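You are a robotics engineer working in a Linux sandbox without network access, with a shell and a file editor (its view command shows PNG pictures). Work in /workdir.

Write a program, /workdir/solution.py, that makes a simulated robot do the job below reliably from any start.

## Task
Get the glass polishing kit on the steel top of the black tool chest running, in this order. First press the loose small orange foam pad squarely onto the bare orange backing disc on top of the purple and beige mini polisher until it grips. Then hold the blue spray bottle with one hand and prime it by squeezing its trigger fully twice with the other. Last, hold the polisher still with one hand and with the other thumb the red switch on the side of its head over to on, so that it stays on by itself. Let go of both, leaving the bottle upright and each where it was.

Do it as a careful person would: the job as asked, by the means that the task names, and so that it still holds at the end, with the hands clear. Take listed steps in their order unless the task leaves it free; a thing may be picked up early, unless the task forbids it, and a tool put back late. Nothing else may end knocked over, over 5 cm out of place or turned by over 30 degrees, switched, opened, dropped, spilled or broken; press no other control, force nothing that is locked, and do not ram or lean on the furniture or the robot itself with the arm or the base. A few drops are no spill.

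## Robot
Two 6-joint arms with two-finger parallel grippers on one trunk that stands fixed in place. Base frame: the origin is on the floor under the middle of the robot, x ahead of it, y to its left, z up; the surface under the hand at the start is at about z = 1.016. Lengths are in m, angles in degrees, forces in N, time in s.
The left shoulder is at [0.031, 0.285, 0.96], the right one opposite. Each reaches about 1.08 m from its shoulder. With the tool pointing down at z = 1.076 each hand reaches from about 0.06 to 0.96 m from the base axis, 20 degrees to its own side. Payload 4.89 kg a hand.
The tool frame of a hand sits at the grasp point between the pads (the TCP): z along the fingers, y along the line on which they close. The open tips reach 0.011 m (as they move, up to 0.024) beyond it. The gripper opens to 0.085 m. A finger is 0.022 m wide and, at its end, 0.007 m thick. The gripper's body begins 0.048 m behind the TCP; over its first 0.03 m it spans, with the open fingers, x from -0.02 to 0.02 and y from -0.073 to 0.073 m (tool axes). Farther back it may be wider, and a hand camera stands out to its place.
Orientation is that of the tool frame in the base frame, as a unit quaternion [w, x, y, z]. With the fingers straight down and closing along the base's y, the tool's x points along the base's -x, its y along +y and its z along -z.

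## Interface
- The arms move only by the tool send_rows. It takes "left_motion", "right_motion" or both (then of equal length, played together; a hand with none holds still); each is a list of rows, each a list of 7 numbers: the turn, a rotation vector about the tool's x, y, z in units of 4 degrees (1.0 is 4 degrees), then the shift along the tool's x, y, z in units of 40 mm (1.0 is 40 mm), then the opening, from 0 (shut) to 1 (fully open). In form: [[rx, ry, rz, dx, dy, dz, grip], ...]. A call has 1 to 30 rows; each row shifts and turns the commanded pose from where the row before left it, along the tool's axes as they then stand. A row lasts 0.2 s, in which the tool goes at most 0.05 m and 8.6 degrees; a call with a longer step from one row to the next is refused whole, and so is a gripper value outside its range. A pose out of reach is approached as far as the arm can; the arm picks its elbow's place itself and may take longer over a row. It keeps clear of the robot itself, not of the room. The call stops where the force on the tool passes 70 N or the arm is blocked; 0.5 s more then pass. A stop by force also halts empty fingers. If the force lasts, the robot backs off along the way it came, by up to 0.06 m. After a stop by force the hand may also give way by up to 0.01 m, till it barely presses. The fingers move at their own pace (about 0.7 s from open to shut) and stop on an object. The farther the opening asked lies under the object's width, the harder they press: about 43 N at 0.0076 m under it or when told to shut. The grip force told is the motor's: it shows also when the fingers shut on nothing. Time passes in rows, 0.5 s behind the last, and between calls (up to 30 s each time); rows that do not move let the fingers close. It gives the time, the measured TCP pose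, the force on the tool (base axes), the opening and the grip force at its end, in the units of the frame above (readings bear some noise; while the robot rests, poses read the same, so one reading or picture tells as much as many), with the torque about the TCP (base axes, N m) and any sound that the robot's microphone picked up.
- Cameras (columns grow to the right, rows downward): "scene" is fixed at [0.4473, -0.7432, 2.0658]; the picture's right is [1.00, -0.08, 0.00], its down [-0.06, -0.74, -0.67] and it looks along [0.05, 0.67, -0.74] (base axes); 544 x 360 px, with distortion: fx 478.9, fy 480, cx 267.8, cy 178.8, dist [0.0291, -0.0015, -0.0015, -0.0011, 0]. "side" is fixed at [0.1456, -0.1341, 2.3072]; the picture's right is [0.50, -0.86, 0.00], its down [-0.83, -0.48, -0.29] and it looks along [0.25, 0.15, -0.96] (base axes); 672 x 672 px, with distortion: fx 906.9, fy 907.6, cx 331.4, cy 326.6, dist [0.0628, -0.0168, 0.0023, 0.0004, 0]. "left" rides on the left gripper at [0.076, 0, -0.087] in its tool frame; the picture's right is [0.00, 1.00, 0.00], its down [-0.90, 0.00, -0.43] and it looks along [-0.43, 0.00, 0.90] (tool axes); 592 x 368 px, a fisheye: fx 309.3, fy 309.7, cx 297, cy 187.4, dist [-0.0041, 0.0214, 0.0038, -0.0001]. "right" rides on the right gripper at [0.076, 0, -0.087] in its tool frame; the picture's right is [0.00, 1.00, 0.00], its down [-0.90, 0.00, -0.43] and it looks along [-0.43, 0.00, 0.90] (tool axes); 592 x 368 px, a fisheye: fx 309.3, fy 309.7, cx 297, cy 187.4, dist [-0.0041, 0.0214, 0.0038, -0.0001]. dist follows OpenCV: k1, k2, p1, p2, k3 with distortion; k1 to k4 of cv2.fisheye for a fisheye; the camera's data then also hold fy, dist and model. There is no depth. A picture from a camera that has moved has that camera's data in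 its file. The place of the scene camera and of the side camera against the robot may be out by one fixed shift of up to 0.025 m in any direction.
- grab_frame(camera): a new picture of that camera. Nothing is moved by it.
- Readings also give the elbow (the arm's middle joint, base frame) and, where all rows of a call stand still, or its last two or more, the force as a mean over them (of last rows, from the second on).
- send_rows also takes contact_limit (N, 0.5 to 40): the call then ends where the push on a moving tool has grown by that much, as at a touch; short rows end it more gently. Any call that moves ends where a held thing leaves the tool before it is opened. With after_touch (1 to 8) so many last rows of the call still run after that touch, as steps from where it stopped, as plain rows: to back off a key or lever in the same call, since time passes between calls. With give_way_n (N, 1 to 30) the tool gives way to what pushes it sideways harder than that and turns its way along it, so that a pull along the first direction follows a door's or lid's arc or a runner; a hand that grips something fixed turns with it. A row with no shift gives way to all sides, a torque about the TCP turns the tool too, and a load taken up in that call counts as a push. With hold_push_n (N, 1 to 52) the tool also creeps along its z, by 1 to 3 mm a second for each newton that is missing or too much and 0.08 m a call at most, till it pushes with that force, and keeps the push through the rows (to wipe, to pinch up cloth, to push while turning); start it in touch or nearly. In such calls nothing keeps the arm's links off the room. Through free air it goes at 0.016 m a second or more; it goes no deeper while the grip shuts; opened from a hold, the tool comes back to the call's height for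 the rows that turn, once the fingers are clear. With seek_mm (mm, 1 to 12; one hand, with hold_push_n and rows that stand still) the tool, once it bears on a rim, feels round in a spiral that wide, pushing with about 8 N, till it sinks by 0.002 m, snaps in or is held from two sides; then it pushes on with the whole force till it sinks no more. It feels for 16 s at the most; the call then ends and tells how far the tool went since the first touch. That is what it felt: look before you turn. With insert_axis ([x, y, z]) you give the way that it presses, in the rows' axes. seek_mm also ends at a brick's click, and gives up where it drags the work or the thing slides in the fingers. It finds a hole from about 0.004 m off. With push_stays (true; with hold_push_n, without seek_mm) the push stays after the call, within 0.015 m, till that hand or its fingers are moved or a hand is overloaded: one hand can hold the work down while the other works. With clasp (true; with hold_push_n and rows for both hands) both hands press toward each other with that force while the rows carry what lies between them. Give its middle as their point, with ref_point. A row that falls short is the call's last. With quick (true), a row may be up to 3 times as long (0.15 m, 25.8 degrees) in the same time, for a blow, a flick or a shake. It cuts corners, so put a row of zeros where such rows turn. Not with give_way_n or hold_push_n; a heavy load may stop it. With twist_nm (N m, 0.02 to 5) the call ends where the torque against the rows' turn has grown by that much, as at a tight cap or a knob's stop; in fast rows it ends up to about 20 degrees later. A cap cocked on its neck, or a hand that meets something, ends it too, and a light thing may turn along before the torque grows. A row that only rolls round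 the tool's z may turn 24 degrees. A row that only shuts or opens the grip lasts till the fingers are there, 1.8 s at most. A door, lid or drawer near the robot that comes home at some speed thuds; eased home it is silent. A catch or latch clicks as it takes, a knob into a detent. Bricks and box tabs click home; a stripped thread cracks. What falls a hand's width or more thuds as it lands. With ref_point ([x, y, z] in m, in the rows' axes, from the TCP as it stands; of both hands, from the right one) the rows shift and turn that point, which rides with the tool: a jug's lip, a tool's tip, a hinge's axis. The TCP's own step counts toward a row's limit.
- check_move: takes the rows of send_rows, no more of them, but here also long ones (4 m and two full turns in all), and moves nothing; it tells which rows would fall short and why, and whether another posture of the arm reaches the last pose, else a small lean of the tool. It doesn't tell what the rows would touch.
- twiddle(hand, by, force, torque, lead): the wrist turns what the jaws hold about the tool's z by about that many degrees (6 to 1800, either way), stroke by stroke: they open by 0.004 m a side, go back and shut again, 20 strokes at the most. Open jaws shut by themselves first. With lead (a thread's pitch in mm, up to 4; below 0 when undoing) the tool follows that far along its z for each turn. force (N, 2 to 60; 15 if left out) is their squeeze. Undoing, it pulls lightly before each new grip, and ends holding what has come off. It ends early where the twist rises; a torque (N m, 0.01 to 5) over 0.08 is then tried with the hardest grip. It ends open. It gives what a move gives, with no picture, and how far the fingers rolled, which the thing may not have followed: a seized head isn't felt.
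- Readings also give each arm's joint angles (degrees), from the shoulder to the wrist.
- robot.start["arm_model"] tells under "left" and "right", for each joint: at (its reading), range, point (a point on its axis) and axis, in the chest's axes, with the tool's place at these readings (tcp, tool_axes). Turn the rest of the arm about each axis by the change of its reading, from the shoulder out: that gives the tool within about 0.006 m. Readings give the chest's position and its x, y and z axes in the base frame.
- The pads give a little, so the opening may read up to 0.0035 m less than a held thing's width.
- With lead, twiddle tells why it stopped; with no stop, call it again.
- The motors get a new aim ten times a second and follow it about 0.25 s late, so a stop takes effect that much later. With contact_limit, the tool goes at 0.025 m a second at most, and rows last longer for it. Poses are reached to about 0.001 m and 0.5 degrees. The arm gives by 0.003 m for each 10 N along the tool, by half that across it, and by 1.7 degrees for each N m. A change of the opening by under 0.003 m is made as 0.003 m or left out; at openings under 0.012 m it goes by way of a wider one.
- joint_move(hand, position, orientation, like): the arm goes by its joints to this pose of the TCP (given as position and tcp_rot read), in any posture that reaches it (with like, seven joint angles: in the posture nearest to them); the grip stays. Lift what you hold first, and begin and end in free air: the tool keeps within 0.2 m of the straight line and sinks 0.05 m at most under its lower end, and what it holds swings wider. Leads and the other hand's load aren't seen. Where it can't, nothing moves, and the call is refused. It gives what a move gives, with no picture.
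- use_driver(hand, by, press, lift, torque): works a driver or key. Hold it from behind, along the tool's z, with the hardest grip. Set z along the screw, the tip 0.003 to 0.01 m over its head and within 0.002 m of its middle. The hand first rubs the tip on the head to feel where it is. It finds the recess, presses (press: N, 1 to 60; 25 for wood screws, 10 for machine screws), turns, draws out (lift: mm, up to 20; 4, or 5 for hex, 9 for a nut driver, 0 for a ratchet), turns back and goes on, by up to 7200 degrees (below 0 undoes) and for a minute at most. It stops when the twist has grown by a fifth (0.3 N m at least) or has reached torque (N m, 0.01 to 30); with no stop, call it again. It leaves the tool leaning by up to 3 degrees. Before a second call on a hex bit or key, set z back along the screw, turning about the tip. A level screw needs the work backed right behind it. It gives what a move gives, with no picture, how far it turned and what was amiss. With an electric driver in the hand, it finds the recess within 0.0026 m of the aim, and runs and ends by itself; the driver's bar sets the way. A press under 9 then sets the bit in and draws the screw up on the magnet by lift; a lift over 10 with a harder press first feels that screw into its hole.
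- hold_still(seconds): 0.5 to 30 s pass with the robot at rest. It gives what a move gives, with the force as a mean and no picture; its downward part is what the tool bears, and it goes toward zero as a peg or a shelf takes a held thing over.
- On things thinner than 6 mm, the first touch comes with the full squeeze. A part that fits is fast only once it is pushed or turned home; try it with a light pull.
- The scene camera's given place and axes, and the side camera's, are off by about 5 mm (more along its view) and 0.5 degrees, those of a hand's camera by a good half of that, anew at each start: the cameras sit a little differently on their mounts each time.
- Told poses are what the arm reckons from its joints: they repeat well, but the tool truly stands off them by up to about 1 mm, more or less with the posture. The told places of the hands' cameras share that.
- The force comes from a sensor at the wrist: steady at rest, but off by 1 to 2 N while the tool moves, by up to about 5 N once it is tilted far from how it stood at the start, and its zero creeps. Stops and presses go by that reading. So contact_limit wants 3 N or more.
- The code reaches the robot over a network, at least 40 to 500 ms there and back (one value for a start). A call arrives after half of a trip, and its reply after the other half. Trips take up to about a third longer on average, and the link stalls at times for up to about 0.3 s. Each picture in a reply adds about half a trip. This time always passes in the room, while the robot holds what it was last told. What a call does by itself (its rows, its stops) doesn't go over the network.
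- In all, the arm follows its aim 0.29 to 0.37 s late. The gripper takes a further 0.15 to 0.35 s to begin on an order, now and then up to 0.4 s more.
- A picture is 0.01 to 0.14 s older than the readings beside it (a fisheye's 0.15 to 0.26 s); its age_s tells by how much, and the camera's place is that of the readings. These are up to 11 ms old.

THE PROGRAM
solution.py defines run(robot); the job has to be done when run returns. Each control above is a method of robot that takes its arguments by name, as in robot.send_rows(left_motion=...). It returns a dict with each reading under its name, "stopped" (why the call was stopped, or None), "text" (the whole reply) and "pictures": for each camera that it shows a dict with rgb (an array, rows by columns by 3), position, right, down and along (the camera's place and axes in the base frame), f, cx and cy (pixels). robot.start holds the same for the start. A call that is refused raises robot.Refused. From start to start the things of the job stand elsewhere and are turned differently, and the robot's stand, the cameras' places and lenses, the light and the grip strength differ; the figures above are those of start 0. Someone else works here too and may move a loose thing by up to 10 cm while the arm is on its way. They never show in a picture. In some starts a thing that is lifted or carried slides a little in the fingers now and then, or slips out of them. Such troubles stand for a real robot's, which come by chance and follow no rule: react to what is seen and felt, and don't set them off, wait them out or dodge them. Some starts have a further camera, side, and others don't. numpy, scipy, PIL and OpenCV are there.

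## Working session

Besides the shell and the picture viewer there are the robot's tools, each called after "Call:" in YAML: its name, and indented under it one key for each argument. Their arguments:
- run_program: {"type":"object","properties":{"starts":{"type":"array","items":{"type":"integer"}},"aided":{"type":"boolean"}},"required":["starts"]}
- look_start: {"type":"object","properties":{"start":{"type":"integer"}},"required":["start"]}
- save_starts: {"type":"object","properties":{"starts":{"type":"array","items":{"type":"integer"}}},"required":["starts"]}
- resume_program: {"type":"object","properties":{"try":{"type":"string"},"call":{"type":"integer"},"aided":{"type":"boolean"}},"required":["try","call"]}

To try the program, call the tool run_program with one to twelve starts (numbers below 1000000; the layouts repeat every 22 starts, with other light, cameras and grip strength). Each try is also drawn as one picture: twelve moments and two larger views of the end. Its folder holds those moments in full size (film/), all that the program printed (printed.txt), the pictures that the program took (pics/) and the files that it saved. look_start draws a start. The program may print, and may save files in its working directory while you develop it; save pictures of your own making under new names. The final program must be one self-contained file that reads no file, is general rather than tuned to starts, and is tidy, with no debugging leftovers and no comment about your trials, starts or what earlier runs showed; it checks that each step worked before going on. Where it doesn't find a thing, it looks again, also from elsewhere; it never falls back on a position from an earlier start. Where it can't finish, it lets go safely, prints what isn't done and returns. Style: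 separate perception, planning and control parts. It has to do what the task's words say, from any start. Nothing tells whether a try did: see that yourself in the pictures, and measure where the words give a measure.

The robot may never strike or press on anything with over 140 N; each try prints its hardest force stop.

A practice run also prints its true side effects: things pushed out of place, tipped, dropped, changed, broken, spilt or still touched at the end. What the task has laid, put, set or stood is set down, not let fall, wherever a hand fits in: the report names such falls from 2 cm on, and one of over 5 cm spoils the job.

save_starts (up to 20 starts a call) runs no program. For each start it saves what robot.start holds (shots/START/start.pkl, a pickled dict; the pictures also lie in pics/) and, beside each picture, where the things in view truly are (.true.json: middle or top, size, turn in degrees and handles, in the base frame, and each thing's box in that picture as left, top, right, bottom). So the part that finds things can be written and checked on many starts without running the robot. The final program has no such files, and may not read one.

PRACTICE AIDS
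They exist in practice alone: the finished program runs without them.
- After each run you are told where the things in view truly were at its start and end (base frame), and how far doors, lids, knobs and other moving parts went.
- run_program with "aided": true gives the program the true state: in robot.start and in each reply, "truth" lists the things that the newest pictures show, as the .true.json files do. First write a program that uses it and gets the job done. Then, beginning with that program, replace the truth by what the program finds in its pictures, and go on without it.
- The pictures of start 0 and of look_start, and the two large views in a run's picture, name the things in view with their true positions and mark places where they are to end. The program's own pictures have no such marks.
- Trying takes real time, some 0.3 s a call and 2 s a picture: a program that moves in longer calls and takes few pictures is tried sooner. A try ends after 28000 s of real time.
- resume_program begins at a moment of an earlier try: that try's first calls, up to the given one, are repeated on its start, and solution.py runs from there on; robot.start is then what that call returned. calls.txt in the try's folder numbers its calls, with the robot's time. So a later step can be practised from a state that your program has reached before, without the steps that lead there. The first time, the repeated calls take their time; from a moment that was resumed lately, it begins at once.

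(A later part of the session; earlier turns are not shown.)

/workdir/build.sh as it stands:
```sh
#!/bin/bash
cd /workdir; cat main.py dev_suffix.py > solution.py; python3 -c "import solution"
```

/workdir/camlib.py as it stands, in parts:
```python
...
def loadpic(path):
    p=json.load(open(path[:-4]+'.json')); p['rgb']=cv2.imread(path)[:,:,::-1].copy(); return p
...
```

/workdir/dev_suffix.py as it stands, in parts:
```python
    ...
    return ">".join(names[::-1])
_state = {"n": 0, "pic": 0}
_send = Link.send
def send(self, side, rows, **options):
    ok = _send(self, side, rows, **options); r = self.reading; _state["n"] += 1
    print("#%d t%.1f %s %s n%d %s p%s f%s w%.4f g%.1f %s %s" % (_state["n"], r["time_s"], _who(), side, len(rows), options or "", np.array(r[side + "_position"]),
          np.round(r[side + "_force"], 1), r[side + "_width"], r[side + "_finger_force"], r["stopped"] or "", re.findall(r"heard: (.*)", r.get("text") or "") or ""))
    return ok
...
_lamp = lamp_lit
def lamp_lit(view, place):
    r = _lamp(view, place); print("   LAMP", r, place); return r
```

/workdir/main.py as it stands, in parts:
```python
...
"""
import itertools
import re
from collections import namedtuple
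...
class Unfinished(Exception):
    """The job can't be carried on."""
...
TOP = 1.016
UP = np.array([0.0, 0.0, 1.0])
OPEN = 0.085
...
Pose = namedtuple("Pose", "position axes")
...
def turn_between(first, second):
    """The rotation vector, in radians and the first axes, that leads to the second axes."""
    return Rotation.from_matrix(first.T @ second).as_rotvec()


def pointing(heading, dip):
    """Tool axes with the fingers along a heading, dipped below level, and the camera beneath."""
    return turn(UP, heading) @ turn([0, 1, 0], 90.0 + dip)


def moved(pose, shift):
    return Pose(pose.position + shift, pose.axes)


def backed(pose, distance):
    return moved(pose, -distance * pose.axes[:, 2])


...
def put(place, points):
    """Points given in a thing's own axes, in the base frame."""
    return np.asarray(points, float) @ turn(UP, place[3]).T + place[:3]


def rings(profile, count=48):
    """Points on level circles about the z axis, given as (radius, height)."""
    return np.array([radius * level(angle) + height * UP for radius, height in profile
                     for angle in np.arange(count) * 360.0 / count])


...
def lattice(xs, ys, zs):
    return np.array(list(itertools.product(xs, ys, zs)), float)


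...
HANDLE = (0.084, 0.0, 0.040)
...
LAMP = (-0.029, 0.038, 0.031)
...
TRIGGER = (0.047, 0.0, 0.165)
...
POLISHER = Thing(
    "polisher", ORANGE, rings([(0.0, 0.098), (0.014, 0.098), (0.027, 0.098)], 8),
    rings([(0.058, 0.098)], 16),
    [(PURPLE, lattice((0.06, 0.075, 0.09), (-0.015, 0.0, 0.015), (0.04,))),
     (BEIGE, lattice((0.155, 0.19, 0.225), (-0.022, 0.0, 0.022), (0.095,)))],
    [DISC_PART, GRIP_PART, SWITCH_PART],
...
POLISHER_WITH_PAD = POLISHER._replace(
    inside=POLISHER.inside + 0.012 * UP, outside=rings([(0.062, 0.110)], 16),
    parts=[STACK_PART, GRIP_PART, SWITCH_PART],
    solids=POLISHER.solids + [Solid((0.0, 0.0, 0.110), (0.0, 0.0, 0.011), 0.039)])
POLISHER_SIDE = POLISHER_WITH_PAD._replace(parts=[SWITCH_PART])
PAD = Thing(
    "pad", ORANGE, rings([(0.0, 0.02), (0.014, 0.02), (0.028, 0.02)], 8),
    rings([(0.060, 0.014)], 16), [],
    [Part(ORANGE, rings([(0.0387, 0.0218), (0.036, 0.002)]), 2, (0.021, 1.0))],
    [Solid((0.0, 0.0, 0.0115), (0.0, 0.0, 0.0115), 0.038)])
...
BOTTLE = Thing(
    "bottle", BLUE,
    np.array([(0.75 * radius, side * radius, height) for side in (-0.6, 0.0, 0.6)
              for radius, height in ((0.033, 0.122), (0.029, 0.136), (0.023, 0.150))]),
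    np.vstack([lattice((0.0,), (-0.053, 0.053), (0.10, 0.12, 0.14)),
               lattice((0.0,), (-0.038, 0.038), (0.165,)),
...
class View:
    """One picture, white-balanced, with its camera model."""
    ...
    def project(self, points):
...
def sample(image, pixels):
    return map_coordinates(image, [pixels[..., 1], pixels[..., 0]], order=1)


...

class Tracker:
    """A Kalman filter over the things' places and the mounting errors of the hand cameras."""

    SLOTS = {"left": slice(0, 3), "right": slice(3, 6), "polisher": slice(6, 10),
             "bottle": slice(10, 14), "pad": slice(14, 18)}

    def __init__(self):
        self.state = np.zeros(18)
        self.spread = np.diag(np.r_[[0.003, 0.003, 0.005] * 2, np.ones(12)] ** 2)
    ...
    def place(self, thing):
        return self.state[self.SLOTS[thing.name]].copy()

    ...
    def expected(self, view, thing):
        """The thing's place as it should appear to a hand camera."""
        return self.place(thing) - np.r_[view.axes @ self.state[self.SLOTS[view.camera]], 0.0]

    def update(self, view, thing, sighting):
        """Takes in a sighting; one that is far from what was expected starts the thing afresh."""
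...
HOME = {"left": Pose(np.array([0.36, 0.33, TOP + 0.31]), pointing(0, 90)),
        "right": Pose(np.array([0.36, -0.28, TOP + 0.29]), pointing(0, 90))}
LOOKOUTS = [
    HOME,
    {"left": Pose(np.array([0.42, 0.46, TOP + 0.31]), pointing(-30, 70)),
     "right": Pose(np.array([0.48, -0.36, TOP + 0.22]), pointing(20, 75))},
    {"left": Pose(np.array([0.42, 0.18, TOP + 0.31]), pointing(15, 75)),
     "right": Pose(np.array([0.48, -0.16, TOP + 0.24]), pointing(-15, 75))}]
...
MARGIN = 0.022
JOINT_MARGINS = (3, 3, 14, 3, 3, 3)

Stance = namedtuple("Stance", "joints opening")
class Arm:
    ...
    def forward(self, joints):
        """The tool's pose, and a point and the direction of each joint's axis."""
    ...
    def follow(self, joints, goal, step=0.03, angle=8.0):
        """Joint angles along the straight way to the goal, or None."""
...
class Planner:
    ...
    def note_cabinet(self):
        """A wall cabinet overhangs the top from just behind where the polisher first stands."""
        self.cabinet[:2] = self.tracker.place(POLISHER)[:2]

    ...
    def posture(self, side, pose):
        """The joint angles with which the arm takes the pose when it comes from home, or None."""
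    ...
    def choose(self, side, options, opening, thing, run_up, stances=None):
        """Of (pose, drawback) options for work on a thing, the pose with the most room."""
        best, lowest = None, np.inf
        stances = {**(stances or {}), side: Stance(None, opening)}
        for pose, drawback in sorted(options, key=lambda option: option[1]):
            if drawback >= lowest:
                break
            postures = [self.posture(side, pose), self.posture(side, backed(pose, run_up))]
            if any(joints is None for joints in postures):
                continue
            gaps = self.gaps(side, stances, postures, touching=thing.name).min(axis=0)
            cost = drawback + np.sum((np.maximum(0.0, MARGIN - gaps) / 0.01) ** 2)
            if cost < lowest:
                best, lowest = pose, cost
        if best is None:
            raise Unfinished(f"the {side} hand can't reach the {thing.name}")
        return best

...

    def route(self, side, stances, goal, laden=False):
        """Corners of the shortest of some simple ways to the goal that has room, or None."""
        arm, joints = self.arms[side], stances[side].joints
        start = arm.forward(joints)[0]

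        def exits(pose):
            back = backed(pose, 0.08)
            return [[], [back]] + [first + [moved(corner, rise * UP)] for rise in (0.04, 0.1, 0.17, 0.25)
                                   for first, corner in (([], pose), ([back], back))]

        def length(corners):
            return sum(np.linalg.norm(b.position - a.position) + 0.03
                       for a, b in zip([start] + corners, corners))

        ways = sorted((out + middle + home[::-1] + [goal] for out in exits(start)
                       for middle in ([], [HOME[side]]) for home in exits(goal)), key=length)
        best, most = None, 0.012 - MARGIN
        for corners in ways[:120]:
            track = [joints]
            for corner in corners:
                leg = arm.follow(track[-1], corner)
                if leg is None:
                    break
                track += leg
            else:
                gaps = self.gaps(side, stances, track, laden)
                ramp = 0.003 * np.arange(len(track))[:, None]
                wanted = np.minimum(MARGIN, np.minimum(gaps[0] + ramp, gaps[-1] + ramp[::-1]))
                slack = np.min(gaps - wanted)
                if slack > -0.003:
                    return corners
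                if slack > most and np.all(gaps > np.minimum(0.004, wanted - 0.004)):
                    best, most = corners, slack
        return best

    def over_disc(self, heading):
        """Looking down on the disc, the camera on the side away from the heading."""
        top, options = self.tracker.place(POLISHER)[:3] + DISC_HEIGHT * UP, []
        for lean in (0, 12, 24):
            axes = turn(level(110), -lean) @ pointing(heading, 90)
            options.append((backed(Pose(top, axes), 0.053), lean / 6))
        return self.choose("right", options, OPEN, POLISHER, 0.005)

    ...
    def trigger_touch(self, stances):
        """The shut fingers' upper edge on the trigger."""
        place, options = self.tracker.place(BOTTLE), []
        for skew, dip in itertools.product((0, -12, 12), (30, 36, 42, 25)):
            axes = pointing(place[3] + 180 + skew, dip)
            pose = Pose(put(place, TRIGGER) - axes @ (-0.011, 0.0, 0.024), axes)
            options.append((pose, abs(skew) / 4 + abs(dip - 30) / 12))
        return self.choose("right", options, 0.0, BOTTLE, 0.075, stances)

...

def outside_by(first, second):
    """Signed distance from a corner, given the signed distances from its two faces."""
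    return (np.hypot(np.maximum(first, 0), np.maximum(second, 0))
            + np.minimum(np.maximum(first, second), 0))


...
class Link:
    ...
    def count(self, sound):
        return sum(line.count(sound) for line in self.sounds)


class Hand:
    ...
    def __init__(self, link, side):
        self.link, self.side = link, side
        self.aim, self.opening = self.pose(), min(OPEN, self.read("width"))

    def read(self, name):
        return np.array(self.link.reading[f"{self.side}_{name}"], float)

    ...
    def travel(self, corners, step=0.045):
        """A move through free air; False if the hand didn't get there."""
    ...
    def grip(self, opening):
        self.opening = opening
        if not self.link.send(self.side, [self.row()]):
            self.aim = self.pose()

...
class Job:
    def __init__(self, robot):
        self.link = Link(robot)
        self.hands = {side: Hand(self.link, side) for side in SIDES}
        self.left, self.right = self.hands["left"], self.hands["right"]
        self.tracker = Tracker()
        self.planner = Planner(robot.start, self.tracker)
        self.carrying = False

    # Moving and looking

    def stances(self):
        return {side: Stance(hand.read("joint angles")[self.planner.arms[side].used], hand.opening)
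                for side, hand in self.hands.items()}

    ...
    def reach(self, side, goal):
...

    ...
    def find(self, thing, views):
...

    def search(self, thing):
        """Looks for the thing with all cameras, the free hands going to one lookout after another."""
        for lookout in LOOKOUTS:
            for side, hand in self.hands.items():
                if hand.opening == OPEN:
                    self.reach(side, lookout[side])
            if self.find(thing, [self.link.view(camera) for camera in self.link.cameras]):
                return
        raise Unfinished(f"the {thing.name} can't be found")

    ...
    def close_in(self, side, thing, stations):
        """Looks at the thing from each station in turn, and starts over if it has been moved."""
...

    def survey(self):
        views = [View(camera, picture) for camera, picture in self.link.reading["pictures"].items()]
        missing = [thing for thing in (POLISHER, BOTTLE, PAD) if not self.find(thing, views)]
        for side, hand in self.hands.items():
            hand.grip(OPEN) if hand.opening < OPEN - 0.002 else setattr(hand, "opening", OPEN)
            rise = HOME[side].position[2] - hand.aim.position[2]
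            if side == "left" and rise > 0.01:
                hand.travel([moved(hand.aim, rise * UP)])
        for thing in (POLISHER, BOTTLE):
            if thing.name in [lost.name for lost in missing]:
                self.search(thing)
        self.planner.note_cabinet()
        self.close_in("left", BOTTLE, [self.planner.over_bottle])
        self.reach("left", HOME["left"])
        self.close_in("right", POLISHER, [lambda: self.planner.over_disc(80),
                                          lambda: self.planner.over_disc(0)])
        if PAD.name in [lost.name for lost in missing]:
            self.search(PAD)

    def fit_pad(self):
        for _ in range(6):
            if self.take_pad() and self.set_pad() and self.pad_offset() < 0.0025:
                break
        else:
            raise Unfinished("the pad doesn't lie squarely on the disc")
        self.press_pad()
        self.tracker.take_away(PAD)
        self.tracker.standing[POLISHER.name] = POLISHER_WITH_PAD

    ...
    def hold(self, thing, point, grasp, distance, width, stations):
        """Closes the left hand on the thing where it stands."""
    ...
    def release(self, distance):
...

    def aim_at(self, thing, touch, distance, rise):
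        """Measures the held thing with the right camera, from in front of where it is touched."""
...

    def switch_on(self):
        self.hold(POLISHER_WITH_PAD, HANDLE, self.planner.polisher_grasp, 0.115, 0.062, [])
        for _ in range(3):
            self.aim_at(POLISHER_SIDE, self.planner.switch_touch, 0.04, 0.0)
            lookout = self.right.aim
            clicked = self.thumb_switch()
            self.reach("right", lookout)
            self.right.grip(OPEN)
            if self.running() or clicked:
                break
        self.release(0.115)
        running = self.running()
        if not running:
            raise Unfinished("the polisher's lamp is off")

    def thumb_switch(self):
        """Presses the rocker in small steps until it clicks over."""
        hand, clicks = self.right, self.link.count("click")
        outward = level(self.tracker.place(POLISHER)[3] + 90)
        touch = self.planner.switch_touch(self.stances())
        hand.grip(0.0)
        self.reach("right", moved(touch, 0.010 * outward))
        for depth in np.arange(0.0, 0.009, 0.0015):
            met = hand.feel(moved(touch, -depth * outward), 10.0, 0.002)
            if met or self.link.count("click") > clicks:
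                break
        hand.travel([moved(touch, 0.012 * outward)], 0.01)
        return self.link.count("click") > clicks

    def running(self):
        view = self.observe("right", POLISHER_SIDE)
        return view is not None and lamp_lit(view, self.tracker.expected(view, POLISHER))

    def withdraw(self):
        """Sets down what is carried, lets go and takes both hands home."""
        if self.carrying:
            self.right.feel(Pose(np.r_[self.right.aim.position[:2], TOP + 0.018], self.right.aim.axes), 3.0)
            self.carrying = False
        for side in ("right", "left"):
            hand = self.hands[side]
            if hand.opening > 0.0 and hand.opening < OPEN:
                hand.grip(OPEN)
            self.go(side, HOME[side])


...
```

View /workdir/v/a.jpg

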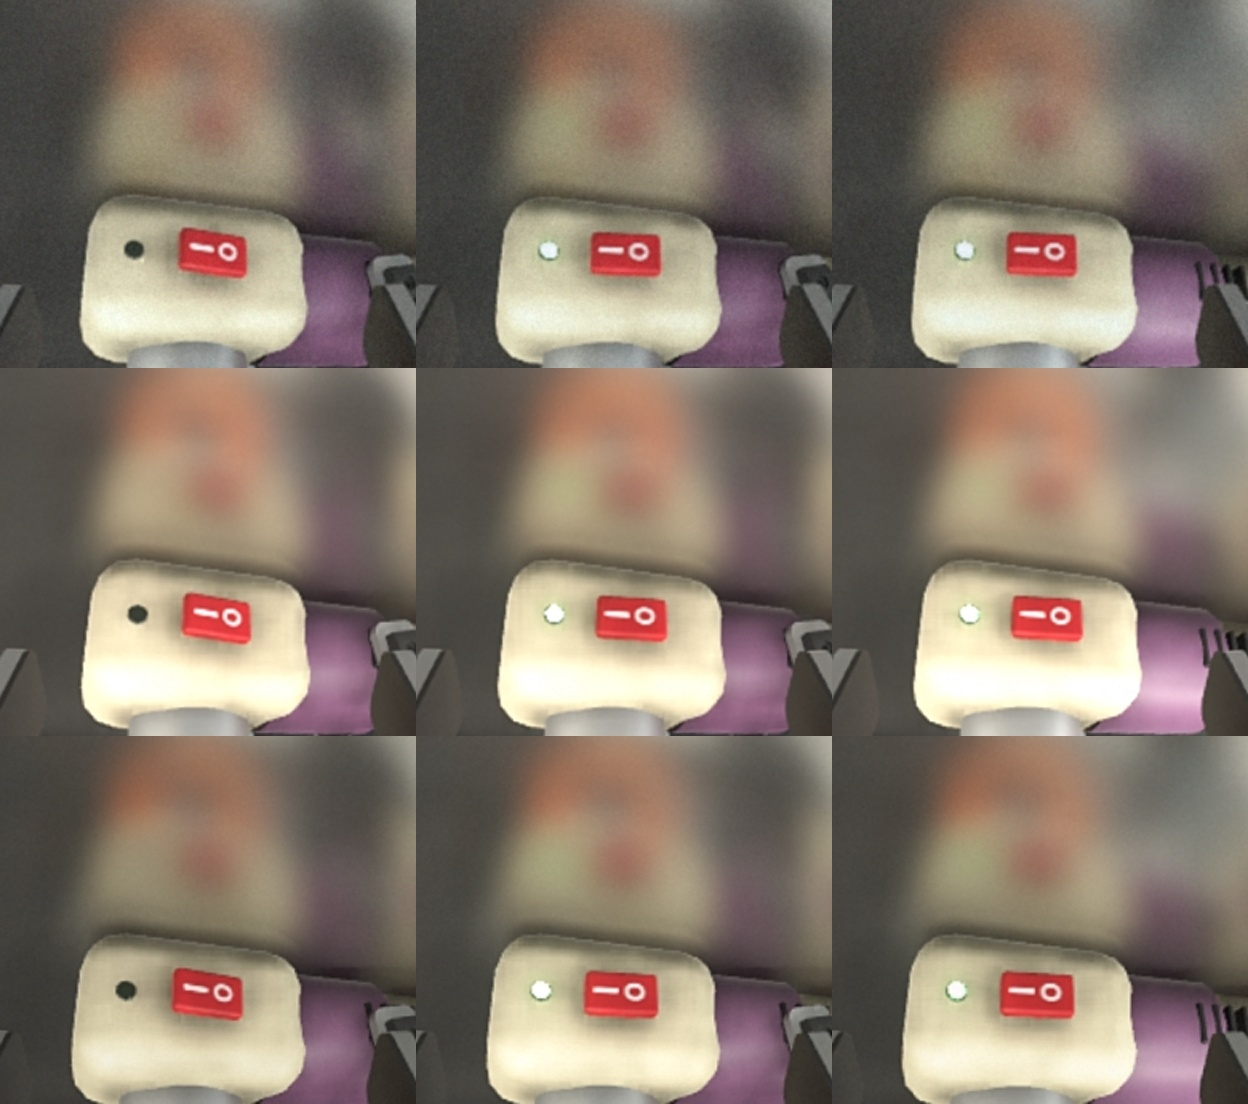

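```bash
cd /workdir; cp main.py main_v1.py; python3 - <<'EOF'
s=open('main.py').read()
a=s.index('    def route(self, side, stances, goal, laden=False):'); b=s.index('    def over_disc(self, heading):')
new='''    def route(self, side, stances, goal, laden=False):
        """Corners of a short and roomy way to the goal, found by A* search, or None."""
        arm, joints, arrival = self.arms[side], stances[side].joints, self.posture(side, goal)
        if arrival is None:
            return None
        start = arm.forward(joints)[0]
        poses = [goal, HOME[side]] + waypoints(start, goal)
        first, last = self.gaps(side, stances, [joints, arrival], laden)

        def toll(track):
            """The cost of passing closer to things than the margin, or than the ends do."""
            tools = np.array([arm.forward(joints)[0].position for joints in track])
            out, back = (np.linalg.norm(tools - end.position, axis=1)[:, None] for end in (start, goal))
            wanted = np.minimum(MARGIN, np.minimum(first + 0.1 * out, last + 0.1 * back))
            gaps = self.gaps(side, stances, track, laden)
            if np.any(gaps < np.minimum(0.005, wanted - 0.005)):
                return np.inf
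            return (max(0.0, np.max(wanted - gaps)) / 0.018) ** 2

        order, settled = itertools.count(), set()
        queue = [(0.0, next(order), 0.0, [], joints, True)]
        while queue:
            estimate, _, cost, way, joints, checked = heapq.heappop(queue)
            if way and way[-1] in settled:
                continue
            if not checked:
                track = arm.follow(joints, poses[way[-1]])
                extra = np.inf if track is None else toll(track)
                if extra < np.inf:
                    heapq.heappush(queue, (estimate + extra, next(order), cost + extra, way,
                                           track[-1], True))
            elif way[-1:] == [0]:
                return [poses[k] for k in way]
            else:
                settled.update(way[-1:])
                here = poses[way[-1]] if way else start
                for k, pose in enumerate(poses):
                    spent = cost + stride(here, pose) + 0.04
                    heapq.heappush(queue, (spent + stride(pose, goal), next(order), spent, way + [k],
                                           joints, False))
        return None

'''
s=s[:a]+new+s[b:]
s=s.replace('''def outside_by(first, second):''','''def waypoints(start, goal):
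    """Poses behind and above the two ends of a way, and a spread of them around its middle."""
    poses = [moved(backed(end, back), rise * UP) for end in (start, goal) for back in (0.0, 0.08)
             for rise in (0.0, 0.04, 0.1, 0.17) if back or rise]
    middle = (start.position + goal.position) * (0.5, 0.5, 0.0)
    spread = lattice((-0.24, -0.12, 0.0), (-0.14, 0.0, 0.14), (TOP + 0.18, TOP + 0.30))
    return poses + [Pose(middle + offset, end.axes) for offset in spread for end in (start, goal)]


def stride(first, second):
    """The length of the straight way between two poses, its turn included."""
    return float(np.linalg.norm(np.r_[second.position - first.position,
                                      0.1 * turn_between(first.axes, second.axes)]))


def outside_by(first, second):''')
s=s.replace("import itertools\n","import heapq\nimport itertools\n")
s=s.replace('''            cost = drawback + np.sum((np.maximum(0.0, MARGIN - gaps) / 0.01) ** 2)
''','''            stretch = max(0.0, EASY_ELBOW - min(joints[2] for joints in postures))
            cost = drawback + np.sum((np.maximum(0.0, MARGIN - gaps) / 0.01) ** 2) + (stretch / 8) ** 2
''')
s=s.replace("JOINT_MARGINS = (3, 3, 14, 3, 3, 3)\n","JOINT_MARGINS = (3, 3, 10, 3, 3, 3)\nEASY_ELBOW = 36.0\n")
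s=s.replace('''        for skew, dip in itertools.product((0, -12, 12), (30, 36, 42, 25)):
            axes = pointing(place[3] + 180 + skew, dip)
            pose = Pose(put(place, TRIGGER) - axes @ (-0.011, 0.0, 0.024), axes)
            options.append((pose, abs(skew) / 4 + abs(dip - 30) / 12))
''','''        for skew, dip in itertools.product((0, -10, 10, -20, 20, -30, 30), (30, 36, 42, 25)):
            axes = pointing(place[3] + 180 + skew, dip)
            corner = np.clip(-0.0003 * skew, -0.006, 0.006)
            pose = Pose(put(place, TRIGGER) - axes @ (-0.011, corner, 0.024), axes)
            options.append((pose, abs(skew) / 8 + abs(dip - 30) / 12))
''')
open('main.py','w').write(s)
EOF
python3 - <<'EOF'
import sys; sys.path.insert(0,'/workdir')
import main as M, numpy as np
ax=M.pointing(90-20,30); print(ax[:,1], ax[:,2])
EOF
python3 t_plan.py $(seq 0 21) 2>&1 | cut -c1-170 | grep -v "'right', 'polisher', 0.085) az   0 dip 90"
```

```text
[-0.93969262  0.34202014  0.        ] [ 0.29619813  0.81379768 -0.5       ]
0 ok sim 119 cpu 3 bottle [ -0.126   0.325   0.    215.   ]
     ('right', 'pad', 0.085) az   0 dip 90 x(-1.00 0.00 -0.00) top 10
     ('left', 'bottle', 0.085) az -55 dip 30 x(-0.29 0.41 -0.87) bott 6 bott 17
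     ('right', 'bottle', 0.0) az  35 dip 30 x(-0.41 -0.29 -0.87) 
     ('left', 'polisher', 0.085) az -90 dip 80 x(-0.00 -0.98 0.17) poli 11 poli 11 bott 19
     ('right', 'polisher', 0.0) az  15 dip 55 x(-0.79 -0.21 -0.57) 
1 ok sim 120 cpu 2 bottle [  0.035   0.438   0.    272.   ]
     ('right', 'pad', 0.085) az   0 dip 78 x(-0.98 0.00 -0.21) top 11
     ('left', 'bottle', 0.085) az   2 dip 30 x(-0.50 -0.02 -0.87) bott 6 bott 17
     ('right', 'bottle', 0.0) az  82 dip 30 x(-0.07 -0.50 -0.87) poli 16
     ('left', 'polisher', 0.085) az -90 dip 80 x(-0.00 -0.98 0.17) poli 11 poli 11
     ('right', 'polisher', 0.0) az  15 dip 55 x(-0.79 -0.21 -0.57) 
2 ok sim 117 cpu 2 bottle [ -0.1     0.307   0.    285.   ]
     ('right', 'pad', 0.085) az   0 dip 78 x(-0.98 0.00 -0.21) top 11
     ('left', 'bottle', 0.085) az  15 dip 30 x(-0.48 -0.13 -0.87) bott 6 bott 17
     ('right', 'bottle', 0.0) az 105 dip 30 x(0.13 -0.48 -0.87) 
     ('left', 'polisher', 0.085) az-128 dip 77 x(0.02 -0.98 0.17) poli 10 poli 9
     ('right', 'polisher', 0.0) az  15 dip 55 x(-0.79 -0.21 -0.57) 
3 ok sim 117 cpu 3 bottle [ -0.14    0.282   0.    230.   ]
     ('right', 'pad', 0.085) az   0 dip 90 x(-1.00 0.00 -0.00) top 10
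     ('left', 'bottle', 0.085) az -40 dip 30 x(-0.38 0.32 -0.87) bott 6 bott 17
     ('right', 'bottle', 0.0) az  50 dip 30 x(-0.32 -0.38 -0.87) 
     ('left', 'polisher', 0.085) az -90 dip 80 x(-0.00 -0.98 0.17) poli 11 poli 11 bott 12
     ('right', 'polisher', 0.0) az  15 dip 55 x(-0.79 -0.21 -0.57) 
4 ok sim 119 cpu 2 bottle [ -0.17    0.242   0.    287.   ]
     ('right', 'pad', 0.085) az   0 dip 90 x(-1.00 0.00 -0.00) top 10
     ('left', 'bottle', 0.085) az  17 dip 30 x(-0.48 -0.15 -0.87) bott 6 bott 17
     ('right', 'bottle', 0.0) az 107 dip 30 x(0.15 -0.48 -0.87) 
     ('left', 'polisher', 0.085) az -90 dip 80 x(-0.00 -0.98 0.17) poli 11 poli 11
     ('right', 'polisher', 0.0) az  15 dip 55 x(-0.79 -0.21 -0.57) 
5 ok sim 118 cpu 3 bottle [ -0.126   0.277   0.    227.   ]
     ('right', 'pad', 0.085) az   0 dip 90 x(-1.00 0.00 -0.00) top 10
     ('left', 'bottle', 0.085) az -43 dip 30 x(-0.37 0.34 -0.87) bott 6 bott 17
     ('right', 'bottle', 0.0) az  47 dip 30 x(-0.34 -0.37 -0.87) 
     ('left', 'polisher', 0.085) az -90 dip 80 x(-0.00 -0.98 0.17) poli 11 poli 11 bott 13
     ('right', 'polisher', 0.0) az  15 dip 55 x(-0.79 -0.21 -0.57) 
6 ok sim 120 cpu 3 bottle [ -0.104   0.239   0.    245.   ]
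     ('right', 'pad', 0.085) az   0 dip 78 x(-0.98 0.00 -0.21) top 11
     ('left', 'bottle', 0.085) az -25 dip 30 x(-0.45 0.21 -0.87) bott 6 bott 17
     ('right', 'bottle', 0.0) az  65 dip 30 x(-0.21 -0.45 -0.87) 
     ('left', 'polisher', 0.085) az-128 dip 77 x(0.02 -0.98 0.17) poli 10 poli 9
     ('right', 'polisher', 0.0) az  15 dip 55 x(-0.79 -0.21 -0.57) 
7 ok sim 117 cpu 2 bottle [ -0.061   0.391   0.    269.   ]
     ('right', 'pad', 0.085) az   0 dip 90 x(-1.00 0.00 -0.00) top 10
     ('left', 'bottle', 0.085) az  -1 dip 30 x(-0.50 0.01 -0.87) bott 6 bott 17
     ('right', 'bottle', 0.0) az  89 dip 30 x(-0.01 -0.50 -0.87) 
     ('left', 'polisher', 0.085) az -90 dip 80 x(-0.00 -0.98 0.17) poli 11 poli 11 bott 14
     ('right', 'polisher', 0.0) az  15 dip 55 x(-0.79 -0.21 -0.57) 
8 ok sim 116 cpu 2 bottle [ -0.112   0.306   0.    260.   ]
     ('right', 'pad', 0.085) az   0 dip 90 x(-1.00 0.00 -0.00) top 10
     ('left', 'bottle', 0.085) az -10 dip 30 x(-0.49 0.09 -0.87) bott 6 bott 17
     ('right', 'bottle', 0.0) az  80 dip 30 x(-0.09 -0.49 -0.87) 
     ('left', 'polisher', 0.085) az -90 dip 80 x(-0.00 -0.98 0.17) poli 11 poli 11 bott 11
     ('right', 'polisher', 0.0) az  15 dip 55 x(-0.79 -0.21 -0.57) 
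9 ok sim 116 cpu 2 bottle [ -0.039   0.432   0.    269.   ]
     ('right', 'pad', 0.085) az   0 dip 90 x(-1.00 0.00 -0.00) top 10
     ('left', 'bottle', 0.085) az  -1 dip 30 x(-0.50 0.01 -0.87) bott 6 bott 17
     ('right', 'bottle', 0.0) az  89 dip 30 x(-0.01 -0.50 -0.87) poli 15
     ('left', 'polisher', 0.085) az -90 dip 80 x(-0.00 -0.98 0.17) poli 11 poli 11
     ('right', 'polisher', 0.0) az  15 dip 55 x(-0.79 -0.21 -0.57) 
        ('left', 1, 15, 'bottle', 17, 39, 0.1, array([0.65 , 0.034, 1.169]))
10 ok sim 118 cpu 3 bottle [ -0.133   0.342   0.    237.   ]
     ('right', 'pad', 0.085) az   0 dip 90 x(-1.00 0.00 -0.00) top 10
     ('left', 'bottle', 0.085) az -33 dip 30 x(-0.42 0.27 -0.87) bott 6 bott 17
     ('right', 'bottle', 0.0) az  57 dip 30 x(-0.27 -0.42 -0.87) 
     ('left', 'polisher', 0.085) az -90 dip 80 x(-0.00 -0.98 0.17) poli 11 poli 11 bott 15
     ('right', 'polisher', 0.0) az  15 dip 55 x(-0.79 -0.21 -0.57) 
11 ok sim 117 cpu 2 bottle [ -0.171   0.305   0.    273.   ]
     ('right', 'pad', 0.085) az   0 dip 90 x(-1.00 0.00 -0.00) top 10
     ('left', 'bottle', 0.085) az   3 dip 30 x(-0.50 -0.03 -0.87) bott 6 bott 17
     ('right', 'bottle', 0.0) az  93 dip 30 x(0.03 -0.50 -0.87) 
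     ('left', 'polisher', 0.085) az -90 dip 80 x(-0.00 -0.98 0.17) poli 11 poli 11
     ('right', 'polisher', 0.0) az  15 dip 55 x(-0.79 -0.21 -0.57) 
12 ok sim 118 cpu 2 bottle [ -0.03    0.435   0.    256.   ]
     ('right', 'pad', 0.085) az   0 dip 90 x(-1.00 0.00 -0.00) top 10
     ('left', 'bottle', 0.085) az -14 dip 30 x(-0.49 0.12 -0.87) bott 6 bott 17
     ('right', 'bottle', 0.0) az  76 dip 30 x(-0.12 -0.49 -0.87) 
     ('left', 'polisher', 0.085) az -90 dip 80 x(-0.00 -0.98 0.17) poli 11 poli 11
     ('right', 'polisher', 0.0) az  15 dip 55 x(-0.79 -0.21 -0.57) 
13 ok sim 120 cpu 2 bottle [ -0.101   0.205   0.    282.   ]
     ('right', 'pad', 0.085) az   0 dip 78 x(-0.98 0.00 -0.21) top 11
     ('left', 'bottle', 0.085) az  12 dip 30 x(-0.49 -0.10 -0.87) bott 6 bott 17
     ('right', 'bottle', 0.0) az 102 dip 36 x(0.12 -0.57 -0.81) poli 16
     ('left', 'polisher', 0.085) az -90 dip 85 x(-0.00 -1.00 0.09) poli 17 poli 5 bott 11
     ('right', 'polisher', 0.0) az  15 dip 55 x(-0.79 -0.21 -0.57) 
14 ok sim 120 cpu 2 bottle [ -0.093   0.207   0.    280.   ]
     ('right', 'pad', 0.085) az   0 dip 78 x(-0.98 0.00 -0.21) top 11
     ('left', 'bottle', 0.085) az  10 dip 30 x(-0.49 -0.09 -0.87) bott 6 bott 17
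     ('right', 'bottle', 0.0) az 100 dip 36 x(0.10 -0.58 -0.81) poli 17
     ('left', 'polisher', 0.085) az -90 dip 85 x(-0.00 -1.00 0.09) poli 17 poli 5 bott 11
     ('right', 'polisher', 0.0) az  15 dip 55 x(-0.79 -0.21 -0.57) 
15 ok sim 116 cpu 2 bottle [ -0.114   0.348   0.    252.   ]
     ('right', 'pad', 0.085) az   0 dip 78 x(-0.98 0.00 -0.21) top 11
     ('left', 'bottle', 0.085) az -18 dip 30 x(-0.48 0.15 -0.87) bott 6 bott 17
     ('right', 'bottle', 0.0) az  72 dip 30 x(-0.15 -0.48 -0.87) 
     ('left', 'polisher', 0.085) az -90 dip 80 x(-0.00 -0.98 0.17) poli 11 poli 11 bott 6
     ('right', 'polisher', 0.0) az  15 dip 55 x(-0.79 -0.21 -0.57) 
16 ok sim 117 cpu 3 bottle [ -0.128   0.306   0.    235.   ]
     ('right', 'pad', 0.085) az   0 dip 90 x(-1.00 0.00 -0.00) top 10
     ('left', 'bottle', 0.085) az -35 dip 30 x(-0.41 0.29 -0.87) bott 6 bott 17
     ('right', 'bottle', 0.0) az  55 dip 30 x(-0.29 -0.41 -0.87) 
     ('left', 'polisher', 0.085) az -90 dip 80 x(-0.00 -0.98 0.17) poli 11 poli 11 bott 19
     ('right', 'polisher', 0.0) az  15 dip 55 x(-0.79 -0.21 -0.57) 
17 ok sim 116 cpu 2 bottle [ -0.061   0.346   0.    258.   ]
     ('right', 'pad', 0.085) az   0 dip 90 x(-1.00 0.00 -0.00) top 10
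     ('left', 'bottle', 0.085) az -12 dip 30 x(-0.49 0.10 -0.87) bott 6 bott 17
     ('right', 'bottle', 0.0) az  78 dip 30 x(-0.10 -0.49 -0.87) 
     ('left', 'polisher', 0.085) az-128 dip 77 x(0.02 -0.98 0.17) poli 10 poli 9 bott 19
     ('right', 'polisher', 0.0) az  15 dip 55 x(-0.79 -0.21 -0.57) 
18 ok sim 119 cpu 2 bottle [ -0.05   0.36   0.   279.  ]
     ('right', 'pad', 0.085) az   0 dip 78 x(-0.98 0.00 -0.21) top 11
     ('left', 'bottle', 0.085) az   9 dip 30 x(-0.49 -0.08 -0.87) bott 6 bott 17
     ('right', 'bottle', 0.0) az  99 dip 30 x(0.08 -0.49 -0.87) 
     ('left', 'polisher', 0.085) az -90 dip 85 x(-0.00 -1.00 0.09) poli 17 poli 5 bott 14
     ('right', 'polisher', 0.0) az  15 dip 55 x(-0.79 -0.21 -0.57) 
19 ok sim 118 cpu 2 bottle [ -0.134   0.338   0.    262.   ]
     ('right', 'pad', 0.085) az   0 dip 90 x(-1.00 0.00 -0.00) top 10
     ('left', 'bottle', 0.085) az  -8 dip 30 x(-0.50 0.07 -0.87) bott 6 bott 17
     ('right', 'bottle', 0.0) az  82 dip 30 x(-0.07 -0.50 -0.87) 
     ('left', 'polisher', 0.085) az -90 dip 80 x(-0.00 -0.98 0.17) poli 11 poli 11 bott 15
     ('right', 'polisher', 0.0) az  15 dip 55 x(-0.79 -0.21 -0.57) 
20 ok sim 119 cpu 3 bottle [ -0.131   0.264   0.    228.   ]
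     ('right', 'pad', 0.085) az   0 dip 90 x(-1.00 0.00 -0.00) top 10
     ('left', 'bottle', 0.085) az -42 dip 30 x(-0.37 0.33 -0.87) bott 6 bott 17
     ('right', 'bottle', 0.0) az  48 dip 30 x(-0.33 -0.37 -0.87) 
     ('left', 'polisher', 0.085) az -90 dip 80 x(-0.00 -0.98 0.17) poli 11 poli 11 bott 13
     ('right', 'polisher', 0.0) az  15 dip 55 x(-0.79 -0.21 -0.57) 
21 ok sim 117 cpu 1 bottle [  0.028   0.401   0.    284.   ]
     ('right', 'pad', 0.085) az   0 dip 90 x(-1.00 0.00 -0.00) top 10
     ('left', 'bottle', 0.085) az  14 dip 30 x(-0.49 -0.12 -0.87) bott 6 bott 17
     ('right', 'bottle', 0.0) az 104 dip 30 x(0.12 -0.49 -0.87) 
     ('left', 'polisher', 0.085) az -90 dip 80 x(-0.00 -0.98 0.17) poli 11 poli 11
     ('right', 'polisher', 0.0) az  15 dip 55 x(-0.79 -0.21 -0.57) 
```

```bash
cd /workdir; python3 - <<'EOF'
s=open('main.py').read()
def rep(a,b,new):
    global s
    i=s.index(a); j=s.index(b,i); s=s[:i]+new+s[j:]
rep('def lamp_lit(view, place):','class Tracker:','''def lamp_lit(view, place):
    """Whether the lamp on the polisher's head shines; unlit, it is a dark spot on the housing."""
    patch = rings([(radius, 0.0) for radius in np.arange(0.0005, 0.007, 0.001)], 16)[:, [0, 2, 1]]
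    green = sample(view.rgb[..., 1], view.project(put(place, patch + LAMP)))
    return bool(green.min() > 0.6 * np.median(green) and green.max() > 0.7)


''')
s=s.replace('''        self.aim, self.opening = self.pose(), min(OPEN, self.read("width"))''','''        self.aim, self.opening = self.pose(), OPEN''')
s=s.replace('''        self.carrying = False

    # Moving''','''        self.lookouts = {thing.name: itertools.cycle(LOOKOUTS) for thing in (POLISHER, BOTTLE, PAD)}
        self.carrying = False

    # Moving''')
s=s.replace('''        for lookout in LOOKOUTS:
            for side, hand in self.hands.items():''','''        for lookout in itertools.islice(self.lookouts[thing.name], len(LOOKOUTS)):
            for side, hand in self.hands.items():''')
rep('    def survey(self):','    def fit_pad(self):','''    def survey(self):
        """Finds the kit and measures the bottle and the polisher from close by."""
        views = [View(camera, picture) for camera, picture in self.link.reading["pictures"].items()]
        found = {thing.name: self.find(thing, views) for thing in (POLISHER, BOTTLE, PAD)}
        for side, hand in self.hands.items():
            rise = HOME[side].position[2] - hand.aim.position[2]
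            if rise > 0.01:
                hand.travel([moved(hand.aim, rise * UP)])
        for thing in (POLISHER, BOTTLE):
            if not found[thing.name]:
                self.search(thing)
        self.planner.note_cabinet()
        self.close_in("left", BOTTLE, [self.planner.over_bottle])
        self.reach("left", HOME["left"])
        if not found[PAD.name]:
            self.search(PAD)
        self.close_in("right", POLISHER, [lambda: self.planner.over_disc(80),
                                          lambda: self.planner.over_disc(0)])

''')
rep('    def switch_on(self):','    def thumb_switch(self):','''    def switch_on(self):
        self.hold(POLISHER_WITH_PAD, HANDLE, self.planner.polisher_grasp, 0.115, 0.062, [])
        for _ in range(3):
            self.aim_at(POLISHER_SIDE, self.planner.switch_touch, 0.04, 0.0)
            lookout = self.right.aim
            self.thumb_switch()
            self.reach("right", lookout)
            self.right.grip(OPEN)
            if self.running():
                break
        else:
            raise Unfinished("the polisher doesn't start")
        self.release(0.115)
        if not self.running():
            raise Unfinished("the polisher doesn't stay on")

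''')
s=s.replace('''        hand.travel([moved(touch, 0.012 * outward)], 0.01)
        return self.link.count("click") > clicks
''','''        hand.travel([moved(touch, 0.012 * outward)], 0.01)
''')
rep('    def running(self):','    def withdraw(self):','''    def running(self):
        view = self.link.view("right")
        return lamp_lit(view, self.tracker.expected(view, POLISHER))

''')
open('main.py','w').write(s)
d=open('dev_suffix.py').read()
d=d.replace('_state = {"n": 0, "pic": 0}','''_state = {"n": 0, "pic": 0}
def _log(*a):
    with open("log.txt", "a") as f: print(*a, file=f)''').replace('    print("#%d','    _log("#%d').replace('print("   ','_log("   ').replace('r["stopped"] or ""','(r["stopped"] or "").replace("the force on the tool changed by as much as was asked; the commanded pose now lies on the row\'s line, as far along as the tool got", "TOUCH")')
open('dev_suffix.py','w').write(d)
EOF
./build.sh; python3 - <<'EOF'
import sys; sys.path.insert(0,'/workdir')
import main as M, camlib as C, glob, numpy as np
for s,pl in ((0,[.5965,-.0715,1.0177,89.5]),(3,[.6465,-.118,1.018,89]),(8,[.643,-.121,1.0225,89.3])):
    for f in sorted(glob.glob(f'/workdir/runs/007_start{s}/pics/*_right.png'))[-3:]:
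        v=M.View('right',C.loadpic(f)); patch=M.rings([(r,0.) for r in np.arange(.0005,.007,.001)],16)[:,[0,2,1]]
        g=M.sample(v.rgb[...,1],v.project(M.put(np.array(pl),patch+M.LAMP))); print(s,np.round([g.min(),np.median(g),g.max()],2),M.lamp_lit(v,np.array(pl)))
EOF
python3 t_plan.py 1 13 | grep -c ok
```

```text
0 [0.21 0.48 0.81] False
0 [0.62 0.78 0.95] True
0 [0.63 0.78 0.94] True
3 [0.24 0.56 0.94] False
3 [0.71 0.89 0.99] True
3 [0.74 0.91 0.99] True
8 [0.2  0.47 0.77] False
8 [0.7  0.84 0.98] True
8 [0.68 0.82 0.97] True
2
```

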